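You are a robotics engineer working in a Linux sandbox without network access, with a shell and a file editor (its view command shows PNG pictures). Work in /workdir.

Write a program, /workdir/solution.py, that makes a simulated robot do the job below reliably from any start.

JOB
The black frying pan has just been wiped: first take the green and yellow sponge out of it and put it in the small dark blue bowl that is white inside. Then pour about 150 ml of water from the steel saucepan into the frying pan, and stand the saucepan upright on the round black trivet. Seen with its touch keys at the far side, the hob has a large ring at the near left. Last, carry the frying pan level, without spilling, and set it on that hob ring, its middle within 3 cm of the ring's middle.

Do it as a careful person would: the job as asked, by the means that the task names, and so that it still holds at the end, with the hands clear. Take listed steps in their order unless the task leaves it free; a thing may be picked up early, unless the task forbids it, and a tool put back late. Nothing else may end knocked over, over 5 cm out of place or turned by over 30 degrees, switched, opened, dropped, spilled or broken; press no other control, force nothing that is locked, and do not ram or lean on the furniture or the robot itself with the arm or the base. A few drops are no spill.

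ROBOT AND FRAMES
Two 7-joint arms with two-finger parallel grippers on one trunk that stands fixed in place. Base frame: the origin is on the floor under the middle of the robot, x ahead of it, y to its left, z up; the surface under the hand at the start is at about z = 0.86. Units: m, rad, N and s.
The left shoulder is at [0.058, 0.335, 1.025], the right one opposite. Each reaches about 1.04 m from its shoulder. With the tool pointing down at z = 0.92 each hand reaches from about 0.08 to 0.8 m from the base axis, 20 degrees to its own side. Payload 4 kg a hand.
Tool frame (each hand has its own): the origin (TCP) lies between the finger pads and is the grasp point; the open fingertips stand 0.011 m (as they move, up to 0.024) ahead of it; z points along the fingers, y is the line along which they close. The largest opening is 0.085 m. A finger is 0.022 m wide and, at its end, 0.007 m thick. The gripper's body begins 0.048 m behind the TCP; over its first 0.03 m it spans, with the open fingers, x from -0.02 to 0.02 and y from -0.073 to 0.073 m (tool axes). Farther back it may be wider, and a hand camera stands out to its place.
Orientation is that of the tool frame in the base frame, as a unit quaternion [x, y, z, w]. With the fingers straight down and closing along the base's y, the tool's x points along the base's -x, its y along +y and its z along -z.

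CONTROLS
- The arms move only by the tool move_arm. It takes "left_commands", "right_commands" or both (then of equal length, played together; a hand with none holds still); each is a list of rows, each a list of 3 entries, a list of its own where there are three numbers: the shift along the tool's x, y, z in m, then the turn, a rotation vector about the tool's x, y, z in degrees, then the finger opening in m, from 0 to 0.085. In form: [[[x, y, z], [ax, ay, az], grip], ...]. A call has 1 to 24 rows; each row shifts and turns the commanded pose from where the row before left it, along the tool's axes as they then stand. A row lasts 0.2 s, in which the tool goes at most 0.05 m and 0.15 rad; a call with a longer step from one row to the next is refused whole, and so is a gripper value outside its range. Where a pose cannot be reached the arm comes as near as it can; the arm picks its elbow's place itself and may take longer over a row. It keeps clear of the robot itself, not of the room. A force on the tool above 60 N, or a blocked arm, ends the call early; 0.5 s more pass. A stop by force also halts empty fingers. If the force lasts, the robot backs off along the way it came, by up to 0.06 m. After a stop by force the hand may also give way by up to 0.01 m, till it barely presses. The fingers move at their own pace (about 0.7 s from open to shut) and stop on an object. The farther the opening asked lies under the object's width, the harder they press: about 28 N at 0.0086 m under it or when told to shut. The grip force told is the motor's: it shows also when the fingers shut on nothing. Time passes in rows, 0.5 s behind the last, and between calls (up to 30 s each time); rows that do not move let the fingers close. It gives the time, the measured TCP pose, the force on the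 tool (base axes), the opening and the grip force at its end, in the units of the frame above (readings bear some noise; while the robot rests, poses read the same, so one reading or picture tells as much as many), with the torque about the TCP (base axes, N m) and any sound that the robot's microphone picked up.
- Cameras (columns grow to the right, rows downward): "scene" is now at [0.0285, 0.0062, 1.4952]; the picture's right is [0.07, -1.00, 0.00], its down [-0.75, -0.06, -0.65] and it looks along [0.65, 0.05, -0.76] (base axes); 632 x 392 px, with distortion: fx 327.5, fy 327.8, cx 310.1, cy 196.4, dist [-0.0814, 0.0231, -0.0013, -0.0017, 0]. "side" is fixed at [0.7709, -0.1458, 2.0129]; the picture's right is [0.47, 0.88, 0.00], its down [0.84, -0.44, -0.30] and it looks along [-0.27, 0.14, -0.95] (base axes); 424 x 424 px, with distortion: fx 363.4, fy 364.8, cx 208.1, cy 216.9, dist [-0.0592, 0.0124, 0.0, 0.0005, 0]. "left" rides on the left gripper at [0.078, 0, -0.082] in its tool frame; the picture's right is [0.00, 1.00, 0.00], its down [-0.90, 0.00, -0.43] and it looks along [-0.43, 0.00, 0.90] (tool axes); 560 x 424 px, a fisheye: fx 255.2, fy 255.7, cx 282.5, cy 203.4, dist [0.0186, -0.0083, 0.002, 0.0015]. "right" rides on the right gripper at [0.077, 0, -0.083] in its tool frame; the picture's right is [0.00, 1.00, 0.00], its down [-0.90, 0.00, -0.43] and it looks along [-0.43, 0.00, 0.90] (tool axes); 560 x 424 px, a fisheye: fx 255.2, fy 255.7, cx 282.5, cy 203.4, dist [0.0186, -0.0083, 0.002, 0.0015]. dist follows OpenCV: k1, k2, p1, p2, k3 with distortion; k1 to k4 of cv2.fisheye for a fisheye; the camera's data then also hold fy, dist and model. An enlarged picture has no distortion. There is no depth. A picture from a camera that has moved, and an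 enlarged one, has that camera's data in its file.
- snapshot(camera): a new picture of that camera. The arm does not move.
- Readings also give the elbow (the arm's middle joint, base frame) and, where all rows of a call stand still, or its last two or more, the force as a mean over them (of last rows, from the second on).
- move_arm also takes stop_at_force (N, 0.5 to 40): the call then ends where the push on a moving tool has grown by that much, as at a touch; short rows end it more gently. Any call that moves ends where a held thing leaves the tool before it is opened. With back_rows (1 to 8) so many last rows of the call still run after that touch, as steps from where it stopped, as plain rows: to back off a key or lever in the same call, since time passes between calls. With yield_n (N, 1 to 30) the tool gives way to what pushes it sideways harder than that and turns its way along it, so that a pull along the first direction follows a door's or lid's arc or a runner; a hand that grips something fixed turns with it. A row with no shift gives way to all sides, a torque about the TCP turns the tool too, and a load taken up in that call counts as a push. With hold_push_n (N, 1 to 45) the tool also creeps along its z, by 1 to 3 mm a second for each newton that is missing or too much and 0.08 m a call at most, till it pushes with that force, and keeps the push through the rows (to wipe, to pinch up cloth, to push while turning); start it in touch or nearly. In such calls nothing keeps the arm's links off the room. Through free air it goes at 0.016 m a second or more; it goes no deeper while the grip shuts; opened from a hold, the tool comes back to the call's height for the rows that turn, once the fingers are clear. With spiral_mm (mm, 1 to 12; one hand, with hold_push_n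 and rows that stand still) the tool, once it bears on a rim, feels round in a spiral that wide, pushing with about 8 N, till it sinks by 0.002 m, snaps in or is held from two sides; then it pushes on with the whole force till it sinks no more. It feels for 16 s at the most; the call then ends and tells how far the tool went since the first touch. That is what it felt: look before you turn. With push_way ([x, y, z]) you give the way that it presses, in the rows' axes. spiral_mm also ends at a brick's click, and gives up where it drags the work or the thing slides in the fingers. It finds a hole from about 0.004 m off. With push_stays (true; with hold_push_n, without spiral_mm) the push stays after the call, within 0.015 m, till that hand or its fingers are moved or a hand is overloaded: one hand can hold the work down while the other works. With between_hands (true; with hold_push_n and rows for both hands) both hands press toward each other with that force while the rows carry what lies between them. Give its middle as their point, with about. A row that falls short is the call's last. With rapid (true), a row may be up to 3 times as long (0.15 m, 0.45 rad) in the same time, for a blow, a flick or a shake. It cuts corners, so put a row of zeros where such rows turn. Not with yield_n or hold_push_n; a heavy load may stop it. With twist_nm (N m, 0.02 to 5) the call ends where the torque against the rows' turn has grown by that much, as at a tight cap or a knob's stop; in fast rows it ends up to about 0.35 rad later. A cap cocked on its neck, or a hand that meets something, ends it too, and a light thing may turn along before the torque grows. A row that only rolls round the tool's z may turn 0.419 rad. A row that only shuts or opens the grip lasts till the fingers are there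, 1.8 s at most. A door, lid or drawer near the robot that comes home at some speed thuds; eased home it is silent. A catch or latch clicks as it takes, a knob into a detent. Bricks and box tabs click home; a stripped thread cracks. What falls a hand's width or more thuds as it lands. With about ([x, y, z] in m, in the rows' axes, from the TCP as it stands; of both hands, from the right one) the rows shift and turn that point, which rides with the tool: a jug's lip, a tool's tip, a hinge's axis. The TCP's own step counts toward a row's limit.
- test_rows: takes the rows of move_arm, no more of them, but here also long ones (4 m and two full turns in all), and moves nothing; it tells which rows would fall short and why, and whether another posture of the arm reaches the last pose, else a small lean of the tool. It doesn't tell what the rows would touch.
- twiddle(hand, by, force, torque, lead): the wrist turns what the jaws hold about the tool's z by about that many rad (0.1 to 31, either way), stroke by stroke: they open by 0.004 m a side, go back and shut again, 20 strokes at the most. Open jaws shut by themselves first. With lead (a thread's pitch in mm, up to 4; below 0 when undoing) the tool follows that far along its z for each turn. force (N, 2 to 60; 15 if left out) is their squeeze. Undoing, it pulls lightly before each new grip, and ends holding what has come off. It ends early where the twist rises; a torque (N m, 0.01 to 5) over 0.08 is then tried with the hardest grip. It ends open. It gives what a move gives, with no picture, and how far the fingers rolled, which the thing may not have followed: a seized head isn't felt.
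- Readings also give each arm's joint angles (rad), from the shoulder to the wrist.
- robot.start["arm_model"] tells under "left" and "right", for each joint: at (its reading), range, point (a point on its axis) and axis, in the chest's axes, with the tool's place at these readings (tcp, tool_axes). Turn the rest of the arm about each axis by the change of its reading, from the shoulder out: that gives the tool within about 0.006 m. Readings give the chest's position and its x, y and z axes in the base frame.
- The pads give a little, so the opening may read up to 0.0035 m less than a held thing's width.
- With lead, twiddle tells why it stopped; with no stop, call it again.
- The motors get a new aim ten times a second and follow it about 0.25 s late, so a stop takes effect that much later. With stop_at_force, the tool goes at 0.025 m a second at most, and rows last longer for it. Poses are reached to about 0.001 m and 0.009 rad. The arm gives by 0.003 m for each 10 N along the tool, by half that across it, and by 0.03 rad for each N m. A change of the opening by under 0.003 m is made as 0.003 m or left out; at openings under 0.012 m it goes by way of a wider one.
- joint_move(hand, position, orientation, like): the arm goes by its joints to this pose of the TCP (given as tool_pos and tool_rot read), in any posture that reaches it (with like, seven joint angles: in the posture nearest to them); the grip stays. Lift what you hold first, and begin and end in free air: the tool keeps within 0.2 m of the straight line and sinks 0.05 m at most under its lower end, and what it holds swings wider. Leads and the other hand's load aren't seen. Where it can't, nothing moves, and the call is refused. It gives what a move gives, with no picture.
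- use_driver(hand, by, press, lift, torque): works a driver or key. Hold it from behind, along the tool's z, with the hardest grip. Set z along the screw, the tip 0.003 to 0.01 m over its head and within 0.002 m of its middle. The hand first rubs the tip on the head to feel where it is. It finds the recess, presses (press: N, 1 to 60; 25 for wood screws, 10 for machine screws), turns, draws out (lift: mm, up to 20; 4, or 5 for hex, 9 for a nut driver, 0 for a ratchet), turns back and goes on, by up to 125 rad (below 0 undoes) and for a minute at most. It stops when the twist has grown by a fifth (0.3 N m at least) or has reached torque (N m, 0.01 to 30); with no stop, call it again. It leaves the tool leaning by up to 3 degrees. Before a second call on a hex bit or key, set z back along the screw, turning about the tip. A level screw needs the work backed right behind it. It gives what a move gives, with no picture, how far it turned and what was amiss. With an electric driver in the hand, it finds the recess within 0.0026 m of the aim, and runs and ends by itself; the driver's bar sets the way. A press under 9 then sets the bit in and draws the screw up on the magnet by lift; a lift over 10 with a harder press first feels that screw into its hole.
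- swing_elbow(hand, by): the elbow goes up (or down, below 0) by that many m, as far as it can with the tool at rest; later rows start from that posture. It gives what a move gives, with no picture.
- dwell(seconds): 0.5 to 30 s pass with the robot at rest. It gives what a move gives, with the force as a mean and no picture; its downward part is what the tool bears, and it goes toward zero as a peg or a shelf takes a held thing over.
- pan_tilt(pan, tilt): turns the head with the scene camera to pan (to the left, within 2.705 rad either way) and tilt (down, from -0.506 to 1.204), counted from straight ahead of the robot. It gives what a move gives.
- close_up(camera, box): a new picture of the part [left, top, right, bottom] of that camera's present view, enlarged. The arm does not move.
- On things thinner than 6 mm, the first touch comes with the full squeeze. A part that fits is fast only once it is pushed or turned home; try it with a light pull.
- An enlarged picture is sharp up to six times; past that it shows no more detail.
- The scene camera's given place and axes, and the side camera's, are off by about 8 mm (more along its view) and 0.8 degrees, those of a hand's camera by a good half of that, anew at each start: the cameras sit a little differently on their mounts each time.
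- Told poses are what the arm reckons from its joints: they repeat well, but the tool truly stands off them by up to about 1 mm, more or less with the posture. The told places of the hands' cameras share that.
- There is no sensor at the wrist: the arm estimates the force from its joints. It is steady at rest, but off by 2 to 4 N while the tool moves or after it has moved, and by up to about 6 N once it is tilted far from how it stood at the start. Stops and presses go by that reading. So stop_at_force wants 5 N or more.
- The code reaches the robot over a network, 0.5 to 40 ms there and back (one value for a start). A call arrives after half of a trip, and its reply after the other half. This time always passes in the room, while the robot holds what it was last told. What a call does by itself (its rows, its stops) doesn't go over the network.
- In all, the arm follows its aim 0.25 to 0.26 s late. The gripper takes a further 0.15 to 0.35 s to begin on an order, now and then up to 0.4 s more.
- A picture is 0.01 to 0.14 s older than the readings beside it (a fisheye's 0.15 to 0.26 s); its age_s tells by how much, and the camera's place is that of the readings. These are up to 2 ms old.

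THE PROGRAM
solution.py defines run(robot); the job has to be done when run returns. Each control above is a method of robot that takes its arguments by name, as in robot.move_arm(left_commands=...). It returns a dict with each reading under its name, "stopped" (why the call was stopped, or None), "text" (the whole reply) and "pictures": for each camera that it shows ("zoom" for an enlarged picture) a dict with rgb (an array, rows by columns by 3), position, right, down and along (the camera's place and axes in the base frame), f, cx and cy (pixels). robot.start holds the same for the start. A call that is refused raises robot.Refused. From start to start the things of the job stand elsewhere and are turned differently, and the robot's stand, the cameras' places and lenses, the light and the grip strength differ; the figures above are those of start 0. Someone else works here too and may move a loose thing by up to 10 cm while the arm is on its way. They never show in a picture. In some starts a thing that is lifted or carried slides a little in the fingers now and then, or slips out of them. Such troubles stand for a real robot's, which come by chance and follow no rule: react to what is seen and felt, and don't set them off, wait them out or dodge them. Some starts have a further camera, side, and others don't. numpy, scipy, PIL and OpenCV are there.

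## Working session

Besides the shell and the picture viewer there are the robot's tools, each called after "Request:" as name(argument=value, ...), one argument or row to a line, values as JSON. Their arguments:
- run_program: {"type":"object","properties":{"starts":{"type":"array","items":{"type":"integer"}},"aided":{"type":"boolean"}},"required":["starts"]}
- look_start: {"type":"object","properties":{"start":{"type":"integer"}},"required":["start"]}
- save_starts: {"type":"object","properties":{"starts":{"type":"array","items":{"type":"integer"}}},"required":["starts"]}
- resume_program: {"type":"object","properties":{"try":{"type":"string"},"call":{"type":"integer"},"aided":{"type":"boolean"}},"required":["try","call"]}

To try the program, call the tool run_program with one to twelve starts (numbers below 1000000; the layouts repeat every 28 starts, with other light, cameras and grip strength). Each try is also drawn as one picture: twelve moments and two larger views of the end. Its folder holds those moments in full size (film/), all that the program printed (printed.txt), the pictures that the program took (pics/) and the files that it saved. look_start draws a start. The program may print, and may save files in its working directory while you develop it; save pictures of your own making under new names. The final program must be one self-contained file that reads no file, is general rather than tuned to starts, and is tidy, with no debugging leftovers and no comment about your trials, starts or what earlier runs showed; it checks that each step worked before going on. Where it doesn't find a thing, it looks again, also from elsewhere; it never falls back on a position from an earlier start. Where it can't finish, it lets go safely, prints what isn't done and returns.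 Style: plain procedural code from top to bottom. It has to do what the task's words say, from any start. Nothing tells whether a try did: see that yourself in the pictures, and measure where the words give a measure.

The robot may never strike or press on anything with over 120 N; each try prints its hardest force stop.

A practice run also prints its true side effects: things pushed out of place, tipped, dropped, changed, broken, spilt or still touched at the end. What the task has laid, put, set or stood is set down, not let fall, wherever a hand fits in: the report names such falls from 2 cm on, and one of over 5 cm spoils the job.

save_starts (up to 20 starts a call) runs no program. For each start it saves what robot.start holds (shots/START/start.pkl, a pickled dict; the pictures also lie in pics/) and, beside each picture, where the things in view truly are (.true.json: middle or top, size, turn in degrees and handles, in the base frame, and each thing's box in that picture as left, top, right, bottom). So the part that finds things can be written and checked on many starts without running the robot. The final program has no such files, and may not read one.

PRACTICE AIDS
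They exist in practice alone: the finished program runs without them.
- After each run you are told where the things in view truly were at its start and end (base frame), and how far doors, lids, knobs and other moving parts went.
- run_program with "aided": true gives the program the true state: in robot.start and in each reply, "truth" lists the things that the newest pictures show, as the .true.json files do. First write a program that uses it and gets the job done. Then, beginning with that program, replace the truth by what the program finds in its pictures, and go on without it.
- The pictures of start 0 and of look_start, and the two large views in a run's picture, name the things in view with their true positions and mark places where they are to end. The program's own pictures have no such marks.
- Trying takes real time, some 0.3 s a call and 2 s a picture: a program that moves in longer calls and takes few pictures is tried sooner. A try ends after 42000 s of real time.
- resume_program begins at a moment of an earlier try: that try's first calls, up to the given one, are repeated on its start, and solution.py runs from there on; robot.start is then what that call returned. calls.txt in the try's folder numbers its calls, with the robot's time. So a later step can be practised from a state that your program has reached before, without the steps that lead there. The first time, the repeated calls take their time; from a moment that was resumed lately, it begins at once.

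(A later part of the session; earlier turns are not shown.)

```bash
cd /workdir/dev; cat p5_job.py hook.py build.sh
```

```text
# ---------------------------------------------------------------- looking

def spot_in(bot, cam, name, near, within, least, by_looks):
    """Find the named thing in the picture and note where it is and which way it faces; tells if it was seen."""
    if name == "sponge":
        found = sponge_in(cam, near, within)
        if found:
            bot.place[name], bot.facing[name] = found
        return found is not None
    others = [bot.place[other] for other in ("frying pan", "saucepan", "bowl") if other != name and other in bot.place]
    spots = [spot for score, spot in round_things(cam, name, near, within, by_looks)
             if score > least and (name in ("ring", "trivet") or all(apart(spot, other) > 0.12 for other in others))]
    if not spots:
        return False
    # The hob has two large rings: with its keys at the far side, the one asked for is the nearer and farther left.
    bot.place[name] = max(spots, key=lambda spot: spot[1] - spot[0]) if name == "ring" else spots[0]
    return True


def note_handle(bot, cam, name):
    """Add this picture's evidence for the handle's direction to what is left of the earlier pictures'."""
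    bot.evidence[name] = 0.5 * bot.evidence.get(name, 0) + handle_scores(cam, name, bot.place[name])
    bot.facing[name] = float(bot.evidence[name].argmax())


def views(bot):
    """Pictures of the whole counter, from one place after another."""
    for hand in HANDS:
        park(bot, hand)
    for pan in (-0.05, -0.45, 0.35):
        bot.now = bot.robot.pan_tilt(pan=pan, tilt=0.87)
        yield picture(bot, "scene")
    for hand, y in zip(HANDS, (0.15, -0.3)):
        pose = shift([0.62, y, 1.15]) @ turn("y", -35) @ turn("x", 180)
        swing_to(bot, hand, pose, joint_room(bot.arm[hand], [pose])[1])
        cam = picture(bot, hand)
        park(bot, hand)
        yield cam


def survey(bot, names):
    """Find these things anew, with both hands out of the way."""
    missing = list(names)
    near = {name: np.array([0.6, 0.0, FOOT.get(name, HOB + 0.006 + SPONGE_HEIGHT)]) for name in names}
    for name in names:
        near[name][2] = bot.place.pop(name, near[name])[2]
    for cam in views(bot):
        for name in list(missing):
            if spot_in(bot, cam, name, near[name], 0.65, CLEARLY[name], True):
                missing.remove(name)
                if name in HANDLE:
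                    bot.evidence.pop(name, None)
                    note_handle(bot, cam, name)
        if not missing:
            return
    raise RuntimeError("cannot find the " + " or the ".join(missing))


def look_again(bot, camera, name, with_handle=False):
    """Look for a thing around its last place; gives how far it is from there, or None if it isn't seen."""
    before, cam = bot.place[name], picture(bot, camera)
    if not spot_in(bot, cam, name, before, 0.15, PARTLY[name], camera == "scene"):
        return None
    if with_handle and name in HANDLE:
        note_handle(bot, cam, name)
    return apart(bot.place[name], before)


# ---------------------------------------------------------------- taking and putting down

def back_off(pose, distance):
    return pose @ shift([0, 0, -distance])


def holding(bot):
    hand = bot.load and bot.load.hand
    return hand and bot.now[hand + "_width"] > 0.001 and bot.now[hand + "_grasp_force"] > 1.5


def take(bot, name, route, choices, opening, shut):
    """Come over the thing, follow it if it has been moved, and close the fingers on it."""
    for _ in range(4):
        plan = choose(bot, route, choices)
        if plan is None:
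            raise RuntimeError("the %s is out of reach" % name)
        hand, expected = plan.hand, plan.grasp
        park(bot, HANDS[1 - HANDS.index(hand)])
        swing_to(bot, hand, plan.path[0], plan.joints)
        if look_again(bot, hand, name, with_handle=True) is None:
            raise RuntimeError("the %s is not where it was" % name)
        plan = choose(bot, route, [plan.choice], from_here=True)
        if plan is None or separation(plan.grasp, expected)[0] > 0.05 or separation(plan.grasp, expected)[1] > 25:
            continue
        bot.grip[hand] = opening
        move(bot, hand, back_off(plan.grasp, plan.gap))
        moved = look_again(bot, hand, name)
        if moved is not None and moved < 0.015:
            break
        move(bot, hand, plan.path[0])
    else:
        raise RuntimeError("the %s does not stay in one place" % name)
    if feel_to(bot, hand, plan.grasp, 12) and separation(bot.aim[hand], plan.grasp)[0] > 0.008:
        raise RuntimeError("the fingers met something above the %s" % name)
    set_grip(bot, hand, shut)
    bot.load = SimpleNamespace(hand=hand, name=name, hold=plan.hold, opening=opening, trail=[plan.grasp])
    if not holding(bot):
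        raise RuntimeError("the fingers missed the %s" % name)
    return plan


def carry(bot, goal, speed=0.08):
    """Move the load to its goal pose and check that it is still held."""
    load = bot.load
    move(bot, load.hand, goal, speed, load.hold)
    load.trail.append(bot.aim[load.hand])
    if not holding(bot):
        raise RuntimeError("the %s slipped out" % load.name)


def check_hold(bot):
    """See how the vessel hangs in the fingers, so that later moves allow for sag and sliding."""
    load = bot.load
    cam, tool = picture(bot, load.hand), tool_pose(bot, load.hand)
    guess = bot.aim[load.hand] @ np.linalg.inv(load.hold)
    pose, score = vessel_pose(cam, tool, load.name, guess)
    distance, angle = separation(pose, guess)
    if score > 0.2 and (distance > 0.005 or angle > 1.5):
        load.hold = np.linalg.solve(pose, bot.aim[load.hand])
        guess = pose
    return cam, tool, guess


def release(bot):
    """Open the fingers and draw them back."""
    hand, opening = bot.load.hand, bot.load.opening
    bot.load = None
    set_grip(bot, hand, opening)
    move(bot, hand, pulled_in(bot.arm[hand], back_off(bot.aim[hand], 0.06)), 0.06)
    move(bot, hand, hovering(bot.arm[hand], bot.aim[hand]))


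def set_down(bot, goal):
    """Lower the vessel onto its goal until it is borne, let go, and see where it stands."""
    hand, name = bot.load.hand, bot.load.name
    if not feel_to(bot, hand, shift(-0.012 * UP) @ goal @ bot.load.hold, 10):
        raise RuntimeError("nothing bears the %s" % name)
    if bot.aim[hand][2, 3] > (goal @ bot.load.hold)[2, 3] + 0.015:
        raise RuntimeError("something is in the way of the %s" % name)
    release(bot)
    bot.place[name] = goal[:3, 3]
    if look_again(bot, hand, name, with_handle=True) is None:
        raise RuntimeError("the %s does not stand where it was put" % name)


def let_go(bot):
    """Take any load back the way it came, set it down and free the hands."""
    if holding(bot):
        load = bot.load
        for pose in load.trail[:0:-1]:
            move(bot, load.hand, pose @ np.linalg.inv(load.hold), 0.08, load.hold)
        feel_to(bot, load.hand, load.trail[0], 10)
    if bot.load:
        release(bot)
    for hand in HANDS:
        if bot.aim[hand][2, 3] < 1.0:
            move(bot, hand, pulled_in(bot.arm[hand], back_off(bot.aim[hand], 0.06)), 0.06)


# ---------------------------------------------------------------- the sponge

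def sponge_route(bot, hand, side, pick_lean, drop_lean, swing):
    """Take the sponge across its width and put it into the bowl end first, as it is too long to lie flat there."""
    arm, bowl = bot.arm[hand], bot.place["bowl"]
    facing = bot.facing["sponge"] + 180 * round((side - bot.facing["sponge"]) / 180)
    sponge = shift(bot.place["sponge"]) @ turn("z", facing)
    hold = shift([0.015, 0, -0.009]) @ turn("y", -pick_lean) @ turn("x", 180)
    grasp = sponge @ hold
    way = azimuth(bowl - arm.shoulder) + swing
    drop = shift(bowl + 0.012 * heading(way) + 0.075 * UP) @ turn("z", way) @ turn("y", -drop_lean) @ turn("x", 180)
    stand_off = shift(bowl - 0.15 * heading(way) + 0.18 * UP) @ turn("z", way) @ turn("y", -32) @ turn("x", 180)
    stand_off = pulled_in(arm, stand_off)
    above = shift(0.07 * UP - 0.01 * heading(way)) @ drop
    path = [hovering(arm, grasp), back_off(grasp, 0.045), grasp, pulled_in(arm, shift(0.11 * UP) @ grasp),
            stand_off, above, drop]
    cost = abs(pick_lean) / 40 + abs(drop_lean - pick_lean - 55) / 30 + abs(swing) / 60
    cost += crowding(bot, [grasp, between(stand_off, above, 0.5), drop], ["saucepan"])
    cost += crowding(bot, [drop], ["frying pan"])
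    return SimpleNamespace(hand=hand, path=path, cost=cost, grasp=grasp, hold=hold, gap=0.045)


def sponge_is_in_bowl(bot, camera):
    cam, rim = picture(bot, camera), bot.place["bowl"] + EDGES["bowl"][0][1] * UP
    mask = np.logical_or(*sponge_colours(cam)).astype(np.float32)
    return sample(mask, project(cam, rim + disc(0.04, 0))).mean() > 0.4


def sponge_to_bowl(bot):
    survey(bot, ["frying pan", "saucepan", "bowl", "sponge"])
    in_pan = apart(bot.place["sponge"], bot.place["frying pan"]) < 0.1
    bot.place["sponge"][2] = (HOB + 0.006 if in_pan else COUNTER) + SPONGE_HEIGHT
    facing = bot.facing["sponge"]
    choices = list(product(HANDS, (facing, facing + 180), (0, -12, 12), (35, 45, 55, 65), (0, -25, 25)))
    plan = take(bot, "sponge", sponge_route, choices, 0.085, 0.048)
    hand, bot.load.hold, bot.load.opening = plan.hand, np.eye(4), 0.072
    carry(bot, back_off(plan.grasp, 0.04))
    carry(bot, plan.path[3])
    for _ in range(3):
        carry(bot, plan.path[4], 0.12)
        if look_again(bot, hand, "bowl") is None:
            raise RuntimeError("the bowl is not where it was")
        plan = sponge_route(bot, *plan.choice)
        carry(bot, plan.path[5])
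        # From here the sponge hides the bowl, unless that has been moved.
        if (look_again(bot, hand, "bowl") or 0) < 0.015:
            break
    else:
        raise RuntimeError("the bowl does not stay in one place")
    feel_to(bot, hand, plan.path[6], 8)
    release(bot)
    look_again(bot, hand, "bowl")
    if not sponge_is_in_bowl(bot, hand):
        raise RuntimeError("the sponge did not stay in the bowl")


# ---------------------------------------------------------------- the saucepan

def pinch(radius, height, side, lean, slant):
    """The tool's pose on a vessel's wall, in the vessel's frame, whose x points at the grip."""
    return shift([radius, 0, height]) @ turn("y", slant) @ turn("x", lean) @ turn("z", 90 * side) @ turn("x", 180)


def tilted(pan, way, tilt, along=0.04, height=None):
    """The saucepan tilted away from its grip, its heel so far along from the frying pan's middle."""
    height = max(0.887, 0.935 - 0.062 * np.tan(np.radians(tilt))) if height is None else height
    heel = np.r_[pan[:2], height] + along * heading(way)
    return shift(heel) @ turn("z", way) @ turn("y", -tilt) @ shift([0.0855, 0, 0])


def way_in(pan, way):
    """The saucepan's poses from beside the frying pan to half tilted above it."""
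    return [tilted(pan, way, 0, -0.315, 0.897), tilted(pan, way, 0, -0.315, 0.927), tilted(pan, way, 25, -0.07, 0.927)]


def saucepan_route(bot, offset, side, lean, swing):
    """Pinch the rim near the handle, where the weight turns the saucepan least, and pour over the far side."""
    arm, pan = bot.arm["right"], bot.place["frying pan"]
    pot = shift(bot.place["saucepan"]) @ turn("z", bot.facing["saucepan"] + offset)
    hold = pinch(0.0845, 0.068, side, lean, 0)
    way = azimuth(pan - arm.shoulder) + swing
    loaded = [pot, shift(0.037 * UP) @ pot, *way_in(pan, way), tilted(pan, way, 38), tilted(pan, way, 64)]
    grasp = pot @ hold
    cost = (abs(offset) - 35) / 25 + abs(lean) / 30 + abs(swing) / 80 + crowding(bot, [grasp], ["frying pan", "bowl"])
    return SimpleNamespace(hand="right", path=[hovering(arm, grasp), back_off(grasp, 0.05)] + [p @ hold for p in loaded],
                           cost=cost, grasp=grasp, hold=hold, gap=0.05, way=way)


def trivet_route(bot, handle, offset):
    goal = shift(np.r_[bot.place["trivet"][:2], TRIVET_TOP]) @ turn("z", handle + offset)
    path = [bot.aim["right"], shift(0.02 * UP) @ goal @ bot.load.hold, hovering(bot.arm["right"], goal @ bot.load.hold)]
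    return SimpleNamespace(hand="right", path=path, cost=abs(handle + 25) / 60, goal=goal)


def water_left(bot):
    for _ in range(3):
        bot.now = bot.robot.dwell(seconds=2.5)
        ml, score = water_in_pot(*check_hold(bot))
        if score > 0.3:
            return ml
    raise RuntimeError("cannot see the water in the saucepan")


def pour(bot, way):
    """Tilt the saucepan slowly over the frying pan until it holds POUR_ML less than it did."""
    for _ in range(3):
        beside, raised, half = way_in(bot.place["frying pan"], way)
        carry(bot, beside)
        carry(bot, raised)
        moved = look_again(bot, "right", "frying pan")
        if moved is None:
            raise RuntimeError("the frying pan is not where it was")
        if moved < 0.04:
            break
    else:
        raise RuntimeError("the frying pan does not stay in one place")
    pan, kept = bot.place["frying pan"], len(bot.load.trail)
    check_hold(bot)
    half = way_in(pan, way)[2]
    carry(bot, half, 0.06)
    rest = brim_tilt(water_left(bot)) - 7
    carry(bot, tilted(pan, way, rest), 0.04)
    left = water_left(bot)
    if bot.keep_ml is None:
        bot.keep_ml = left - POUR_ML
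    tilt = brim_tilt(left) - 3
    carry(bot, tilted(pan, way, tilt), 0.005)
    while left > bot.keep_ml + 4 and tilt < brim_tilt(bot.keep_ml) + 6:
        step = np.clip(0.8 * (brim_tilt(bot.keep_ml) - brim_tilt(left)), 0.3, 3.0)
        tilts = np.linspace(tilt, tilt + step, int(step / POUR_RATE / 0.2) + 2)[1:]
        for part in np.array_split(tilts, len(tilts) // 24 + 1):
            stopped = play(bot, "right", [tilted(pan, way, t) @ bot.load.hold for t in part])
            if stopped:
                raise RuntimeError(stopped)
        tilt, left = tilt + step, water_left(bot)
    carry(bot, tilted(pan, way, rest), 0.015)
    poured = bot.keep_ml + POUR_ML - water_left(bot)
    print("Poured %.0f ml." % poured)
    bot.poured = poured > POUR_ML - 20
    for pose in (half, raised, beside):
        carry(bot, pose, 0.06)
    del bot.load.trail[kept - 1:]


def pour_and_stand(bot):
    survey(bot, ["frying pan", "saucepan", "trivet"])
    choices = list(product((-35, 35, -48, 48, -62, 62), (1, -1), (0, -12, 12), (0, -20, 20)))
    plan = take(bot, "saucepan", saucepan_route, choices, 0.04, 0.0)
    carry(bot, shift(0.037 * UP) @ plan.grasp @ np.linalg.inv(plan.hold), 0.03)
    check_hold(bot)
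    if not bot.poured:
        pour(bot, plan.way)
    for _ in range(3):
        place = choose(bot, trivet_route, product(range(-100, 81, 15), plan.choice[:1]), from_here=True)
        if place is None:
            raise RuntimeError("the trivet is out of reach")
        carry(bot, shift(0.02 * UP) @ place.goal)
        # From here the saucepan hides the trivet, unless that has been moved.
        if (look_again(bot, "scene", "trivet") or 0) < 0.025:
            break
    else:
        raise RuntimeError("the trivet does not stay in one place")
    check_hold(bot)
    set_down(bot, place.goal)
    if apart(bot.place["saucepan"], bot.place["trivet"]) > 0.03:
        raise RuntimeError("the saucepan is off the trivet's middle")
    if not bot.poured:
        raise RuntimeError("too little was poured")


# ---------------------------------------------------------------- the frying pan

def pan_route(bot, offset, side, spin):
    """Pinch the slanting wall near the handle and keep the pan level."""
    arm, facing = bot.arm["left"], bot.facing["frying pan"] + offset
    pan, goal = shift(bot.place["frying pan"]) @ turn("z", facing), shift(bot.pan_goal) @ turn("z", facing + spin)
    hold = pinch(0.113, 0.033, side, 0, 32)
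    grasp, lift = pan @ hold, shift(0.02 * UP)
    path = [hovering(arm, back_off(grasp, 0.1)), back_off(grasp, 0.045), grasp, lift @ grasp, lift @ goal @ hold,
            hovering(arm, back_off(goal @ hold, 0.06))]
    cost = (abs(offset) - 35) / 25 + abs(spin) / 40 + crowding(bot, [grasp], ["saucepan", "bowl"])
    return SimpleNamespace(hand="left", path=path, cost=cost, grasp=grasp, hold=hold, gap=0.045, goal=goal)


def carry_pan(bot, place):
    bot.pan_goal = place
    plan = take(bot, "frying pan", pan_route, list(product((35, -35, 50, -50), (1, -1), (0, -30, 30))), 0.035, 0.0)
    start = plan.grasp @ np.linalg.inv(plan.hold)
    for part in (0, 0.5, 1):
        carry(bot, shift(0.02 * UP) @ between(start, plan.goal, part), 0.05)
        check_hold(bot)
    carry(bot, shift(0.015 * UP) @ plan.goal, 0.05)
    set_down(bot, plan.goal)


def pan_to_ring(bot):
    if "ring" in bot.place:
        survey(bot, ["frying pan"])
    else:
        survey(bot, ["frying pan", "ring"])
        pose = shift(np.r_[bot.place["ring"][:2], HOVER]) @ turn("x", 180)
        swing_to(bot, "left", pose, joint_room(bot.arm["left"], [pose])[1])
        look_again(bot, "left", "ring")
    carry_pan(bot, bot.place["ring"])
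    if apart(bot.place["frying pan"], bot.place["ring"]) > 0.016:
        raise RuntimeError("the frying pan is off the ring's middle")


# ---------------------------------------------------------------- the job

def run(robot):
    bot = SimpleNamespace(robot=robot, now=robot.start, place={}, facing={}, evidence={}, load=None,
                          keep_ml=None, poured=False, pan_goal=None, grip=dict.fromkeys(HANDS, 0.085),
                          arm={hand: arm_model(robot.start, hand) for hand in HANDS})
    bot.aim = {hand: tool_pose(bot, hand) for hand in HANDS}
    steps = [("putting the sponge in the bowl", sponge_to_bowl),
             ("pouring the water and standing the saucepan on the trivet", pour_and_stand),
             ("setting the frying pan on the ring", pan_to_ring)]
    tries = 0
    while steps and tries < 5:
        try:
            steps[0][1](bot)
            steps, tries = steps[1:], 0
        except (RuntimeError, robot.Refused) as trouble:
            print("While %s: %s." % (steps[0][0], trouble))
            tries += 1
            let_go(bot)
    for hand in HANDS:
        park(bot, hand)
    print("Not done: %s." % "; ".join(what for what, _ in steps) if steps else "The job is done.")


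# ======== practice only
import pickle as _pk, time as _time
_LOG = []
_B = {}
_TN = {"frying pan": ("frying pan", .0745), "saucepan": ("saucepan", .083), "bowl": ("navy flowered bowl", 0), "trivet": ("trivet", 0), "sponge": ("sponge", 0), "ring": ("hob back right ring", 0)}
def _true(name, truth):
    n, off = _TN[name]
    for t in truth or []:
        if t["name"] == n and ("centre" in t or name == "ring"):
            return np.array(t.get("centre", t.get("top"))) - off * heading(t.get("yaw", 0.)), t
    return None, None
def picture(bot, camera):
    r = bot.robot.snapshot(camera=camera); cam = r["pictures"][camera]; _B["bot"] = bot
    _LOG.append(dict(camera=camera, cam=cam, truth=r.get("truth"), now={k: v for k, v in bot.now.items() if k not in ("pictures", "truth", "arm_model")}, calls=[]))
    return cam
def _wrap(fn, show):
    def f(*a, **k):
        t = _time.process_time(); out = fn(*a, **k); show(out, _time.process_time() - t, *a); return out
    return f
def _s_round(out, dt, cam, name, near, within, by_looks):
    _LOG[-1]["calls"].append(("round", name, near.copy(), within, by_looks)); c, t = _true(name, _LOG[-1]["truth"])
    print("  #%d %s %s" % (len(_LOG) - 1, _LOG[-1]["camera"], name), [("%.2f" % s, np.round((p - (near if c is None else c))[:2] * 1000).astype(int).tolist()) for s, p in out[:2]], "NOTRUTH" if c is None else "")
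round_things = _wrap(round_things, _s_round)
def _s_handle(out, dt, bot, cam, name):
    _LOG[-1]["calls"].append(("handle", name, bot.place[name].copy())); c, t = _true(name, _LOG[-1]["truth"])
    print("     handle", bot.facing[name], t and t["yaw"])
note_handle = _wrap(note_handle, _s_handle)
def _s_sponge(out, dt, cam, near, within):
    _LOG[-1]["calls"].append(("sponge", near.copy(), within)); c, t = _true("sponge", _LOG[-1]["truth"])
    print("  #%d %s sponge" % (len(_LOG) - 1, _LOG[-1]["camera"]), out and (np.round((out[0] - (near if c is None else c))[:2] * 1000), round(out[1])))
sponge_in = _wrap(sponge_in, _s_sponge)
def _s_pose(out, dt, cam, tool, name, guess):
    _LOG[-1]["calls"].append(("held", name, tool, guess)); c, t = _true(name, _LOG[-1]["truth"]); n = _B["bot"].now; h = _LOG[-1]["camera"]
    print("  #%d held %s score %.2f change %.1f mm %.1f deg tilt %.1f true %s w %s" % (len(_LOG) - 1, name, out[1], 1000 * separation(out[0], guess)[0], separation(out[0], guess)[1], np.degrees(np.arccos(out[0][2, 2])), t and t["tilt"], n[h + "_width"]))
vessel_pose = _wrap(vessel_pose, _s_pose)
def _s_water(out, dt, cam, tool, pot):
    _LOG[-1]["calls"].append(("water", tool, pot))
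    print("     t %.0f water %.0f score %.2f tilt %.1f brim %.1f" % (_B["bot"].now["time_s"], *out, np.degrees(np.arccos(pot[2, 2])), brim_tilt(out[0])))
water_in_pot = _wrap(water_in_pot, _s_water)
def _s_choose(out, dt, bot, route, *a):
    print("  plan", route.__name__, out and (out.choice, round(out.cost, 2), np.round(out.joints, 1).tolist()), "%.1fs" % dt)
choose = _wrap(choose, _s_choose)
def _s_feel(out, dt, bot, hand, goal, force):
    print("  feel t", bot.now["time_s"], out, "left %.1f mm" % (1000 * separation(tool_pose(bot, hand), goal)[0]), bot.now[hand + "_wrist_force"], bot.now["stopped"])
feel_to = _wrap(feel_to, _s_feel)
def _s_grip(out, dt, bot, hand, opening):
    print("  grip", opening, bot.now[hand + "_width"], bot.now[hand + "_grasp_force"], bot.now[hand + "_joint angles"])
set_grip = _wrap(set_grip, _s_grip)
_run = run
def run(robot):
    import builtins
    lines = []; show = builtins.print
    def quiet(*a):
        s = " ".join(str(x) for x in a); lines.append(s)
        if not s.startswith("  "): show(s)
    globals()["print"] = quiet
    try:
        _run(robot)
    except Exception:
        import traceback; quiet(traceback.format_exc())
    finally:
        _pk.dump(_LOG, open("log.pkl", "wb")); open("log.txt", "w").write("\n".join(lines) + "\n")
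cd /workdir; cat dev/p1_base.py dev/p2_find.py dev/p3_held.py dev/p4_arm.py dev/p5_job.py > dev/main.py; cat dev/main.py "$@" > solution.py
```

```bash
cd /workdir; ls runs | tail -20; cat runs/015_start32/log.txt; echo ------; cat runs/015_start29/log.txt
```

```text
003_start0
004_start0
005_start0
006_start0
007_start0
008_start0
009_start0
010_start0
011_start0
012_start0
013_start1
013_start10
013_start3
013_start4
013_start7
013_start9
014_start29
014_start32
015_start29
015_start32
  #0 scene frying pan [('0.75', [8, -4]), ('0.42', [32, -41])] 
     handle 72.0 70.0
  #0 scene saucepan [('0.88', [-45, 294]), ('0.75', [9, 1])] 
     handle 269.0 -90.0
  #0 scene bowl [('0.74', [10, -4]), ('0.46', [-244, 359])] 
  #0 scene sponge (array([ 0., -3.]), 92)
  plan sponge_route (('right', 272.29061007499695, -12, 45, 0), 0.37, [0.4, 0.6, -0.0, 1.1, -0.2, 1.4, -1.9]) 0.1s
  #1 right sponge (array([ 3., -4.]), 90)
  plan sponge_route (('right', 272.29061007499695, -12, 45, 0), 0.37, [0.4, 0.6, 0.0, 1.1, -0.2, 1.4, -2.0]) 0.0s
  #2 right sponge (array([ 2., -8.]), 90)
  feel t 31.1 False left 1.1 mm [-1.0, 0.0, -2.9] None
  grip 0.048 0.0501 5.8 [0.424, 0.679, 0.0, 1.41, -0.225, 0.981, -1.88]
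  #3 right bowl [('0.70', [0, 1]), ('0.28', [109, 98])] 
  #4 right bowl [('0.52', [-6, 5]), ('0.29', [126, 90])] 
  feel t 49.8 False left 1.4 mm [0.1, 0.6, 2.3] None
  grip 0.072 0.0728 0.1 [-0.105, 0.726, -0.059, 1.477, 0.236, 0.164, -0.215]
  #5 right bowl [('0.84', [2, 1]), ('0.27', [132, 101])] 
  #7 scene frying pan [('0.74', [8, -4]), ('0.39', [23, 245])] 
     handle 73.0 70.0
  #7 scene saucepan [('0.75', [9, 1]), ('0.64', [-45, 294])] 
     handle 269.0 -90.0
  #7 scene trivet [('0.48', [-340, -293]), ('0.23', [-138, -286])] NOTRUTH
  plan saucepan_route ((35, -1, 0, 0), 0.0, [-0.1, 0.6, 0.0, 1.0, -0.0, 1.5, -2.4]) 0.2s
  #8 right saucepan [('0.56', [1, -6]), ('0.35', [-18, 174])] 
     handle 271.0 -90.0
  plan saucepan_route ((35, -1, 0, 0), 0.0, [-0.1, 0.5, 0.0, 1.1, -0.0, 1.5, -2.4]) 0.0s
  #9 right saucepan [('0.58', [0, -4]), ('0.27', [-38, 0])] 
  feel t 76.5 False left 0.7 mm [-0.8, 0.9, -1.0] None
  grip 0.0 0.0039 27.4 [-0.11, 0.639, 0.031, 1.342, -0.038, 1.182, -2.377]
  #10 held saucepan score 0.51 change 8.6 mm 0.1 deg tilt 0.1 true 3 w 0.0036
  #11 right frying pan [('0.57', [2, 2]), ('0.21', [-25, 35])] 
  #12 held saucepan score 0.44 change 5.5 mm 0.9 deg tilt 0.9 true 3 w 0.0036
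  #13 held saucepan score 0.55 change 3.2 mm 1.9 deg tilt 26.5 true 27 w 0.0036
     t 101 water 384 score 0.33 tilt 26.5 brim 43.8
  #14 held saucepan score 0.59 change 1.7 mm 0.3 deg tilt 37.1 true 37 w 0.0036
     t 108 water 397 score 0.28 tilt 36.8 brim 43.2
  #15 held saucepan score 0.59 change 1.2 mm 1.0 deg tilt 37.8 true 37 w 0.0036
     t 112 water 397 score 0.27 tilt 36.8 brim 43.2
  #16 held saucepan score 0.59 change 1.9 mm 0.3 deg tilt 37.0 true 37 w 0.0036
     t 115 water 396 score 0.27 tilt 36.8 brim 43.2
While pouring the water and standing the saucepan on the trivet: cannot see the water in the saucepan.
  feel t 137.3 True left 10.9 mm [-1.6, 1.5, -10.0] stopped in row 9 (right hand): the force on the tool changed by as much as was asked; the commanded pose now lies on the row's line, as far along as the tool got
  grip 0.04 0.04 0.1 [-0.106, 0.623, 0.03, 1.335, -0.021, 1.185, -2.375]
  #17 scene frying pan [('0.74', [8, -4]), ('0.39', [23, 246])] 
     handle 72.0 70.0
  #17 scene saucepan [('0.77', [9, 1]), ('0.64', [-49, 302])] 
     handle 270.0 -88.0
  #17 scene trivet [('0.49', [-340, -293]), ('0.24', [-97, -312])] NOTRUTH
  plan saucepan_route ((-35, 1, 0, 0), 0.0, [-0.2, 0.3, -0.0, 1.4, 0.0, 1.4, -0.5]) 0.2s
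  #18 right saucepan [('0.55', [3, -1]), ('0.44', [-8, 180])] 
     handle 271.0 -88.0
  plan saucepan_route ((-35, 1, 0, 0), 0.0, [-0.2, 0.3, -0.0, 1.4, 0.0, 1.4, -0.4]) 0.0s
  #19 right saucepan [('0.50', [2, -1]), ('0.30', [-85, -179])] 
  feel t 162.7 False left 1.0 mm [0.5, -0.8, 1.7] None
  grip 0.0 0.0039 28.2 [-0.204, 0.435, -0.045, 1.71, -0.007, 0.984, -0.412]
  #20 held saucepan score 0.31 change 14.7 mm 9.3 deg tilt 9.3 true 0 w 0.0073
While pouring the water and standing the saucepan on the trivet: the arm fell short.
Traceback (most recent call last):
  File "solution.py", line 896, in run
    steps[0][1](bot)
    ~~~~~~~~~~~^^^^^
  File "solution.py", line 826, in pour_and_stand
    pour(bot, plan.way)
    ~~~~^^^^^^^^^^^^^^^
  File "solution.py", line 782, in pour
    carry(bot, beside)
    ~~~~~^^^^^^^^^^^^^
  File "solution.py", line 620, in carry
    move(bot, load.hand, goal, speed, load.hold)
    ~~~~^^^^^^^^^^^^^^^^^^^^^^^^^^^^^^^^^^^^^^^^
  File "solution.py", line 471, in move
    raise RuntimeError(stopped)
RuntimeError: the arm fell short

During handling of the above exception, another exception occurred:

Traceback (most recent call last):
  File "solution.py", line 964, in run
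    _run(robot)
    ~~~~^^^^^^^
  File "solution.py", line 901, in run
    let_go(bot)
    ~~~~~~^^^^^
  File "solution.py", line 666, in let_go
    move(bot, load.hand, pose @ np.linalg.inv(load.hold), 0.08, load.hold)
    ~~~~^^^^^^^^^^^^^^^^^^^^^^^^^^^^^^^^^^^^^^^^^^^^^^^^^^^^^^^^^^^^^^^^^^
  File "solution.py", line 471, in move
    raise RuntimeError(stopped)
RuntimeError: the arm fell short

------
  #0 scene frying pan [('0.80', [9, 11]), ('0.50', [-189, 309])] 
     handle 70.0 70.0
  #0 scene saucepan [('0.85', [-148, 431]), ('0.69', [9, 12])] 
     handle 19.0 18.0
  #0 scene bowl [('0.91', [6, 14]), ('0.46', [-350, 115])] 
  #0 scene sponge (array([ 4., 11.]), 90)
  plan sponge_route (('left', 270.0, 12, 65, 0), 0.37, [0.3, 0.7, -0.0, 0.9, -0.2, 1.5, 1.2]) 0.2s
  #1 left sponge (array([ 7., -2.]), 90)
  plan sponge_route (('left', 270.0, 12, 65, 0), 0.37, [0.4, 0.7, -0.0, 0.8, -0.2, 1.5, 1.2]) 0.0s
  #2 left sponge (array([ 7., -1.]), 90)
  feel t 29.8 False left 0.6 mm [0.7, -0.1, -0.4] None
  grip 0.048 0.05 6.2 [0.321, 0.78, -0.084, 1.211, -0.154, 1.079, 1.258]
  #3 left bowl [('0.56', [4, 9]), ('0.24', [-142, 87])] 
  #4 left bowl [('0.35', [65, 0]), ('0.33', [17, 20])] 
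  feel t 47.7 False left 1.0 mm [3.8, -3.0, -0.7] None
  grip 0.072 0.072 0.0 [0.398, 1.234, 0.073, 0.654, -0.305, 0.119, 0.251]
  #5 left bowl [('0.73', [9, 4]), ('0.25', [27, -13])] 
  #7 scene frying pan [('0.80', [9, 11]), ('0.50', [-189, 309])] 
     handle 70.0 70.0
  #7 scene saucepan [('0.69', [10, 12]), ('0.54', [-148, 431])] 
     handle 19.0 18.0
  #7 scene trivet [('0.59', [-275, -187]), ('0.27', [24, -321])] NOTRUTH
  plan saucepan_route ((35, -1, -12, 20), 0.65, [0.2, 0.8, 0.0, 0.6, 0.1, 1.6, -0.8]) 0.3s
  #8 right saucepan [('0.47', [1, -5]), ('0.29', [-158, -111])] 
     handle 18.0 18.0
  plan saucepan_route ((35, -1, -12, 20), 0.65, [0.1, 0.8, 0.0, 0.6, 0.1, 1.6, -0.7]) 0.0s
  #9 right saucepan [('0.39', [1, -6]), ('0.37', [-148, -111])] 
  feel t 72.2 False left 0.9 mm [0.1, 0.1, 0.2] None
  grip 0.0 0.0048 24.0 [0.145, 0.901, 0.04, 0.848, 0.138, 1.258, -0.805]
  #10 held saucepan score 0.42 change 13.5 mm 8.0 deg tilt 8.0 true 3 w 0.004
  #11 right frying pan [('0.54', [-1, -3]), ('0.19', [42, 48])] 
  #12 held saucepan score 0.45 change 4.4 mm 4.6 deg tilt 4.6 true 10 w 0.004
  #13 held saucepan score 0.45 change 8.4 mm 6.2 deg tilt 22.3 true 37 w 0.0048
     t 99 water 164 score 0.08 tilt 22.3 brim 58.8
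  #14 held saucepan score 0.47 change 3.9 mm 1.0 deg tilt 21.4 true 37 w 0.0048
     t 103 water 157 score 0.10 tilt 22.3 brim 59.4
  #15 held saucepan score 0.47 change 6.6 mm 1.1 deg tilt 21.7 true 37 w 0.0048
     t 106 water 234 score 0.08 tilt 21.7 brim 53.0
While pouring the water and standing the saucepan on the trivet: cannot see the water in the saucepan.
  feel t 125.9 True left 18.5 mm [-2.1, -1.0, -7.1] stopped in row 8 (right hand): the force on the tool changed by as much as was asked; the commanded pose now lies on the row's line, as far along as the tool got
  grip 0.04 0.04 0.0 [0.155, 0.901, 0.065, 0.791, 0.127, 1.33, -0.799]
  #16 scene frying pan [('0.81', [9, 9]), ('0.51', [-179, 303])] 
     handle 77.0 79.0
  #16 scene saucepan [('0.71', [9, 12]), ('0.51', [-165, 436])] 
     handle 18.0 18.0
  #16 scene trivet [('0.60', [-275, -187]), ('0.27', [24, -322])] NOTRUTH
  plan saucepan_route ((35, -1, -12, 20), 0.65, [0.2, 0.8, 0.0, 0.6, 0.1, 1.6, -0.8]) 0.2s
  #17 right saucepan [('0.49', [0, -4]), ('0.35', [-158, -94])] 
     handle 18.0 18.0
  plan saucepan_route ((35, -1, -12, 20), 0.65, [0.1, 0.8, 0.0, 0.6, 0.1, 1.6, -0.7]) 0.0s
  #18 right saucepan [('0.39', [0, -6]), ('0.38', [-149, -111])] 
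  feel t 150.2 False left 0.8 mm [0.6, 1.5, -1.0] None
  grip 0.0 0.0044 23.0 [0.145, 0.897, 0.051, 0.852, 0.124, 1.26, -0.796]
  #19 held saucepan score 0.43 change 13.2 mm 8.3 deg tilt 8.3 true 3 w 0.004
  #20 right frying pan [('0.56', [-2, -4]), ('0.22', [48, 35])] 
  #21 held saucepan score 0.47 change 5.1 mm 5.1 deg tilt 5.1 true 10 w 0.004
  #22 held saucepan score 0.45 change 21.6 mm 11.1 deg tilt 33.3 true 35 w 0.004
     t 177 water 543 score 0.11 tilt 33.3 brim 37.0
  #23 held saucepan score 0.53 change 11.1 mm 4.8 deg tilt 33.9 true 35 w 0.004
     t 180 water 457 score 0.27 tilt 33.9 brim 40.4
  #24 held saucepan score 0.52 change 1.0 mm 0.5 deg tilt 34.4 true 35 w 0.004
     t 184 water 455 score 0.27 tilt 33.9 brim 40.5
While pouring the water and standing the saucepan on the trivet: cannot see the water in the saucepan.
  feel t 204.2 True left 6.9 mm [-0.4, -0.2, -7.6] stopped in row 9 (right hand): the force on the tool changed by as much as was asked; the commanded pose now lies on the row's line, as far along as the tool got
  grip 0.04 0.04 0.0 [0.161, 0.899, 0.072, 0.831, 0.124, 1.285, -0.789]
  #25 scene frying pan [('0.80', [9, 11]), ('0.50', [-181, 302])] 
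     handle 77.0 79.0
  #25 scene saucepan [('0.72', [11, 11]), ('0.51', [-162, 438])] 
     handle 20.0 19.0
  #25 scene trivet [('0.60', [-275, -186]), ('0.26', [24, -323])] NOTRUTH
  plan saucepan_route ((35, -1, -12, 20), 0.65, [0.1, 0.8, 0.0, 0.6, 0.1, 1.6, -0.7]) 0.2s
  #26 right saucepan [('0.51', [1, -5]), ('0.43', [-174, -112])] 
     handle 19.0 19.0
  plan saucepan_route ((35, -1, -12, 20), 0.65, [0.1, 0.8, 0.0, 0.6, 0.1, 1.6, -0.7]) 0.0s
  #27 right saucepan [('0.39', [1, -6]), ('0.37', [-145, -112])] 
  feel t 227.0 False left 0.7 mm [0.3, 1.6, -0.5] None
  grip 0.0 0.0044 22.9 [0.141, 0.897, 0.04, 0.855, 0.134, 1.258, -0.785]
  #28 held saucepan score 0.46 change 5.5 mm 0.8 deg tilt 0.8 true 3 w 0.004
  #29 right frying pan [('0.59', [-1, -5]), ('0.22', [48, 43])] 
  #30 held saucepan score 0.38 change 12.3 mm 7.4 deg tilt 7.4 true 4 w 0.0048
  #31 held saucepan score 0.52 change 15.6 mm 8.9 deg tilt 33.1 true 34 w 0.0044
     t 253 water 445 score 0.26 tilt 33.1 brim 40.9
  #32 held saucepan score 0.55 change 2.0 mm 0.6 deg tilt 33.0 true 34 w 0.0048
     t 256 water 446 score 0.25 tilt 33.1 brim 40.9
  #33 held saucepan score 0.55 change 1.8 mm 0.6 deg tilt 33.1 true 34 w 0.0048
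     t 260 water 447 score 0.24 tilt 33.1 brim 40.9
While pouring the water and standing the saucepan on the trivet: cannot see the water in the saucepan.
  feel t 279.8 True left 11.6 mm [1.7, 1.0, -8.2] stopped in row 9 (right hand): the force on the tool changed by as much as was asked; the commanded pose now lies on the row's line, as far along as the tool got
  grip 0.04 0.04 0.0 [0.143, 0.864, 0.073, 0.883, 0.087, 1.237, -0.75]
  #34 scene frying pan [('0.80', [9, 11]), ('0.50', [-180, 302])] 
     handle 77.0 79.0
  #34 scene saucepan [('0.73', [9, 12]), ('0.51', [-165, 439])] 
     handle 21.0 21.0
  #34 scene trivet [('0.60', [-275, -187]), ('0.26', [24, -323])] NOTRUTH
  plan saucepan_route ((35, -1, -12, 20), 0.65, [0.1, 0.8, 0.0, 0.6, 0.1, 1.6, -0.7]) 0.2s
  #35 right saucepan [('0.52', [0, -4]), ('0.43', [-179, -114])] 
     handle 21.0 21.0
  plan saucepan_route ((35, -1, -12, 20), 0.65, [0.1, 0.8, 0.0, 0.6, 0.1, 1.6, -0.7]) 0.0s
  #36 right saucepan [('0.38', [0, -6]), ('0.33', [-133, -115])] 
  feel t 303.4 False left 0.8 mm [1.4, 1.9, -1.0] None
  grip 0.0 0.0048 24.0 [0.136, 0.887, 0.03, 0.876, 0.136, 1.237, -0.749]
  #37 held saucepan score 0.43 change 12.2 mm 7.7 deg tilt 7.7 true 3 w 0.004
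  #38 right frying pan [('0.54', [0, -3]), ('0.22', [51, 42])] 
  #39 held saucepan score 0.44 change 6.2 mm 4.9 deg tilt 4.9 true 10 w 0.004
  #40 held saucepan score 0.44 change 11.5 mm 7.7 deg tilt 20.4 true 35 w 0.004
     t 330 water 247 score 0.08 tilt 20.4 brim 52.0
  #41 held saucepan score 0.46 change 0.9 mm 0.6 deg tilt 20.1 true 35 w 0.004
     t 334 water 254 score 0.07 tilt 20.4 brim 51.6
  #42 held saucepan score 0.46 change 1.1 mm 0.6 deg tilt 20.1 true 35 w 0.004
     t 337 water 317 score 0.10 tilt 20.4 brim 47.5
While pouring the water and standing the saucepan on the trivet: cannot see the water in the saucepan.
  feel t 355.9 False left 4.6 mm [1.4, 1.3, -3.0] None
  grip 0.04 0.04 0.1 [0.143, 0.874, 0.063, 0.888, 0.091, 1.218, -0.724]
  #43 scene frying pan [('0.81', [9, 11]), ('0.50', [-180, 302])] 
     handle 77.0 79.0
  #43 scene saucepan [('0.71', [9, 13]), ('0.52', [-165, 440])] 
     handle 23.0 22.0
  #43 scene trivet [('0.60', [-275, -187]), ('0.28', [24, -324])] NOTRUTH
  plan saucepan_route ((35, -1, -12, 20), 0.65, [0.1, 0.8, 0.0, 0.6, 0.1, 1.6, -0.7]) 0.2s
  #44 right saucepan [('0.51', [0, -4]), ('0.36', [-164, -116])] 
     handle 23.0 22.0
  plan saucepan_route ((35, -1, -12, 20), 0.65, [0.1, 0.8, 0.0, 0.6, 0.1, 1.6, -0.7]) 0.0s
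  #45 right saucepan [('0.40', [-171, -53]), ('0.40', [1, -7])] 
  plan saucepan_route ((35, -1, 0, 0), 0.0, [-0.0, 0.5, -0.0, 1.2, 0.0, 1.5, -0.5]) 0.1s
  #46 right saucepan [('0.34', [-227, -96]), ('0.29', [-242, 47])] 
     handle 23.0 22.0
  plan saucepan_route ((35, -1, 0, 0), 0.0, [-0.1, 0.4, -0.0, 1.4, 0.0, 1.4, -0.4]) 0.0s
  plan saucepan_route ((35, -1, 0, 0), 0.0, [-0.1, 0.4, -0.0, 1.4, 0.0, 1.4, -0.5]) 0.1s
  #47 right saucepan [('0.33', [-240, -257]), ('0.30', [-231, -258])] 
     handle 40.0 22.0
  plan saucepan_route ((35, -1, 0, 0), 0.0, [-0.5, 0.4, 0.0, 1.4, -0.0, 1.4, 0.2]) 0.0s
  plan saucepan_route ((35, -1, 0, 0), 0.0, [-0.5, 0.4, -0.0, 1.4, 0.0, 1.4, 0.2]) 0.1s
  #48 right saucepan [('0.29', [-202, -305]), ('0.29', [-203, -305])] 
     handle 123.0 22.0
  plan saucepan_route ((35, -1, 0, 0), 0.0, [-0.7, 0.4, -0.0, 1.3, 0.0, 1.4, 1.9]) 0.0s
While pouring the water and standing the saucepan on the trivet: the saucepan does not stay in one place.
Not done: pouring the water and standing the saucepan on the trivet; setting the frying pan on the ring.
```

```bash
cd /workdir; cat dev/util.py dev/t4.py; ls runs/015_start32; tail -30 runs/015_start32/calls.txt | cut -c1-300
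```

```text
import json, pickle, glob, sys, numpy as np, cv2
from PIL import Image
def load(f):
    c=json.load(open(f[:-4]+'.json'))
    for k in('position','right','down','along'): c[k]=np.array(c[k])
    c['rgb']=np.array(Image.open(f).convert('RGB')); return c
def save(im,f='/workdir/dev/m.png'): Image.fromarray(np.ascontiguousarray(im)).save(f)
def tile(ims,cols):
    H=max(i.shape[0] for i in ims); W=max(i.shape[1] for i in ims); rows=(len(ims)+cols-1)//cols
    M=np.zeros((rows*H,cols*W,3),np.uint8)
    for k,i in enumerate(ims):
        if i.ndim==2: i=np.dstack([i]*3)
        r,c=divmod(k,cols); M[r*H:r*H+i.shape[0],c*W:c*W+i.shape[1]]=i
    return M
def dots(im,uv,col,sc=1):
    for u,v in np.reshape(uv,(-1,2)):
        x,y=int(round((u+.5)*sc-.5)),int(round((v+.5)*sc-.5))
        if 0<=x<im.shape[1] and 0<=y<im.shape[0]: im[y:y+2 if sc>1 else y+1,x:x+2 if sc>1 else x+1]=col
def big(im,sc=2,gain=1.): return cv2.resize(np.clip(im*float(gain),0,255).astype(np.uint8),None,fx=sc,fy=sc,interpolation=cv2.INTER_CUBIC)
def text(im,s,y=14): cv2.putText(im,str(s),(3,y),0,0.5,(255,255,0),1); return im
exec(open('/workdir/dev/t2.py').read().split("def fit(")[0])
PINCH=np.array([0.084,0,0.068])
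def seen(cam,P,tool):
    uv=project(cam,P); ok=(np.hypot(uv[...,0]-cam['cx'],uv[...,1]-cam['cy'])<275)&(uv[...,1]>3)&(uv[...,1]<420) if 'dist' in cam else np.ones(P.shape[:-1],bool)
    e=(cam['position']-tool[0])@tool[1]; p=(P-tool[0])@tool[1]
    if 'dist' in cam:
        t=(0.013-e[0])/(p[...,0]-e[0]); h=e+t[...,None]*(p-e)
        ok&=~((t>0)&(t<1)&(h[...,2]<0.03)&(np.abs(h[...,1])<np.where(h[...,2]<-0.008,0.03-1.5*(h[...,2]+0.008),0.018)))
    else: ok&=np.linalg.norm(p[...,:2],axis=-1)>0.05
    return ok
def fit(cam,tool,c0,ax0,d0,free,sig=0.004,Ri=0.0835,zf=0.005):
    def parts(X):
        B=frames(ax0+X[:,3:5]@frames(ax0)[:2]); piv=np.array([0.084,0,0.075])
        c=c0+piv@frames(ax0)+X[:,:3]-piv@B
        slope=B[:,0,2]/B[:,2,2]
        e=np.einsum('nij,nj->ni',B,cam['position']-c)[:,None]
        def inside(W,r=0.080):
            cross=W+(e-W)*((0.086-W[...,2:])/(e[...,2:]-W[...,2:])); return np.hypot(cross[...,0],cross[...,1])<r
        W=outline(X[:,5],slope,X[:,6],X[:,7])
        neck=circle(0.0835,0.083); base=circle(0.0855,0.005)
        return [c[:,None]+k@B for k in(circle(0.088,0.089),neck,base,W)],[np.ones((1,96),bool),inside(neck,0.083),(base[:,:2]*(e-base)[...,:2]).sum(-1)>0,inside(W)],B,slope,c
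    x=np.r_[0,0,0,0,0,d0,Ri,zf]; s=np.r_[sig,sig,sig,.03,.03,.008,.002*free+1e-9,.002*free+1e-9]
    for blur in(2.5,1.2):
        F=edge_field(cam,blur); T=tint_field(cam,blur*1.3)
        C,V,*_=parts(x[None]); V=[v&seen(cam,k,tool) for k,v in zip(C,V)]
        def score(X):
            C=parts(X)[0]; uv=project(cam,C[3])
            return sum((edge_score(cam,F,k)*v).mean(1) for k,v in zip(C[:3],V))+(np.tanh((sample(T,uv)*normals(uv)).sum(-1))*V[3]).mean(1)-0.004*((X[:,:3]/sig)**2).sum(1)
        x,sc=best(score,x,s); s=s/3
    C,_,B,slope,c=parts(x[None])
    print(np.round(x[:3]*1000,1),'tilt %.1f'%np.degrees(np.arctan(slope[0])),'roll %.1f'%np.degrees(x[4]),'depth %.4f R %.4f zf %.4f'%tuple(x[5:]),'V %.0f'%volume(x[5],slope[0],x[6]),'score %.2f'%sc)
    im=big(cam['rgb'],2,2)
    for k,v,col in zip(C,V,[(255,0,0),(0,255,255),(255,255,0),(0,255,0)]): dots(im,project(cam,k[v]),col,2)
    return im[100:760,:640] if 'dist' in cam else im[:660,250:890]
if __name__=='__main__':
  spot=np.array([0.46,0.06,0]); U=lambda a:Rz(a)@[1.,0,0]
  def nominal(th,z):
    Ro=Rz(-15)@Ry(-th); heel=spot+(0.04-0.11*max(0,1-th/30))*U(-15)+[0,0,z]
    g=heel+Ro@[0.164,0,0.068]; tool=(g,Ro@frame([0,0,-1],[1,0,0])); Ro=Rz(-15)@Ry(-th-3); return tool,g-Ro@PINCH,Ro[:,2]
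  ims=[]
  for free in (1,0):
   for f,th,z,d in(('066_right',0,.94,.016),('069_zoom',0,.94,.016),('074_right',38,.885,.002),('077_zoom',38,.885,.002),('081_right',50,.885,-.02),('084_zoom',50,.885,-.02),('089_right',38,.885,-.008),('092_zoom',38,.885,-.008),('097_right',0,.94,.012),('100_zoom',0,.94,.012)):
    cam=load(f'runs/010_start0/pics/{f}.png'); tool,c,ax=nominal(th,z)
    if 'zoom' in f: c=c+[0.008,0.008,0.012]
    print(f,end=' '); im=fit(cam,tool,c,ax,d,free,sig=0.004)
    if not free and f<'085': ims.append(im)
  save(tile(ims[::2]+ims[1::2],3))
calls.txt
film
film.png
log.pkl
log.txt
pics
printed.txt
solution.py
42 105.5 s move_arm
43 108.5 s dwell
44 108.5 s snapshot
45 111.8 s dwell
46 111.9 s snapshot
47 115.2 s dwell
48 115.2 s snapshot
49 118.1 s move_arm
50 121.3 s move_arm
51 126.3 s move_arm
52 128.0 s move_arm
53 131.1 s move_arm
54 135.0 s move_arm
55 137.3 s move_arm
56 139.6 s move_arm
57 141.7 s move_arm
58 143.4 s move_arm
59 151.0 s joint_move
60 152.0 s pan_tilt
61 152.0 s snapshot
62 157.3 s joint_move
63 157.4 s snapshot
64 159.4 s move_arm
65 159.4 s snapshot
66 162.7 s move_arm
67 164.6 s move_arm
68 167.3 s move_arm
69 167.3 s snapshot
70 172.3 s move_arm
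71 177.0 s move_arm
```

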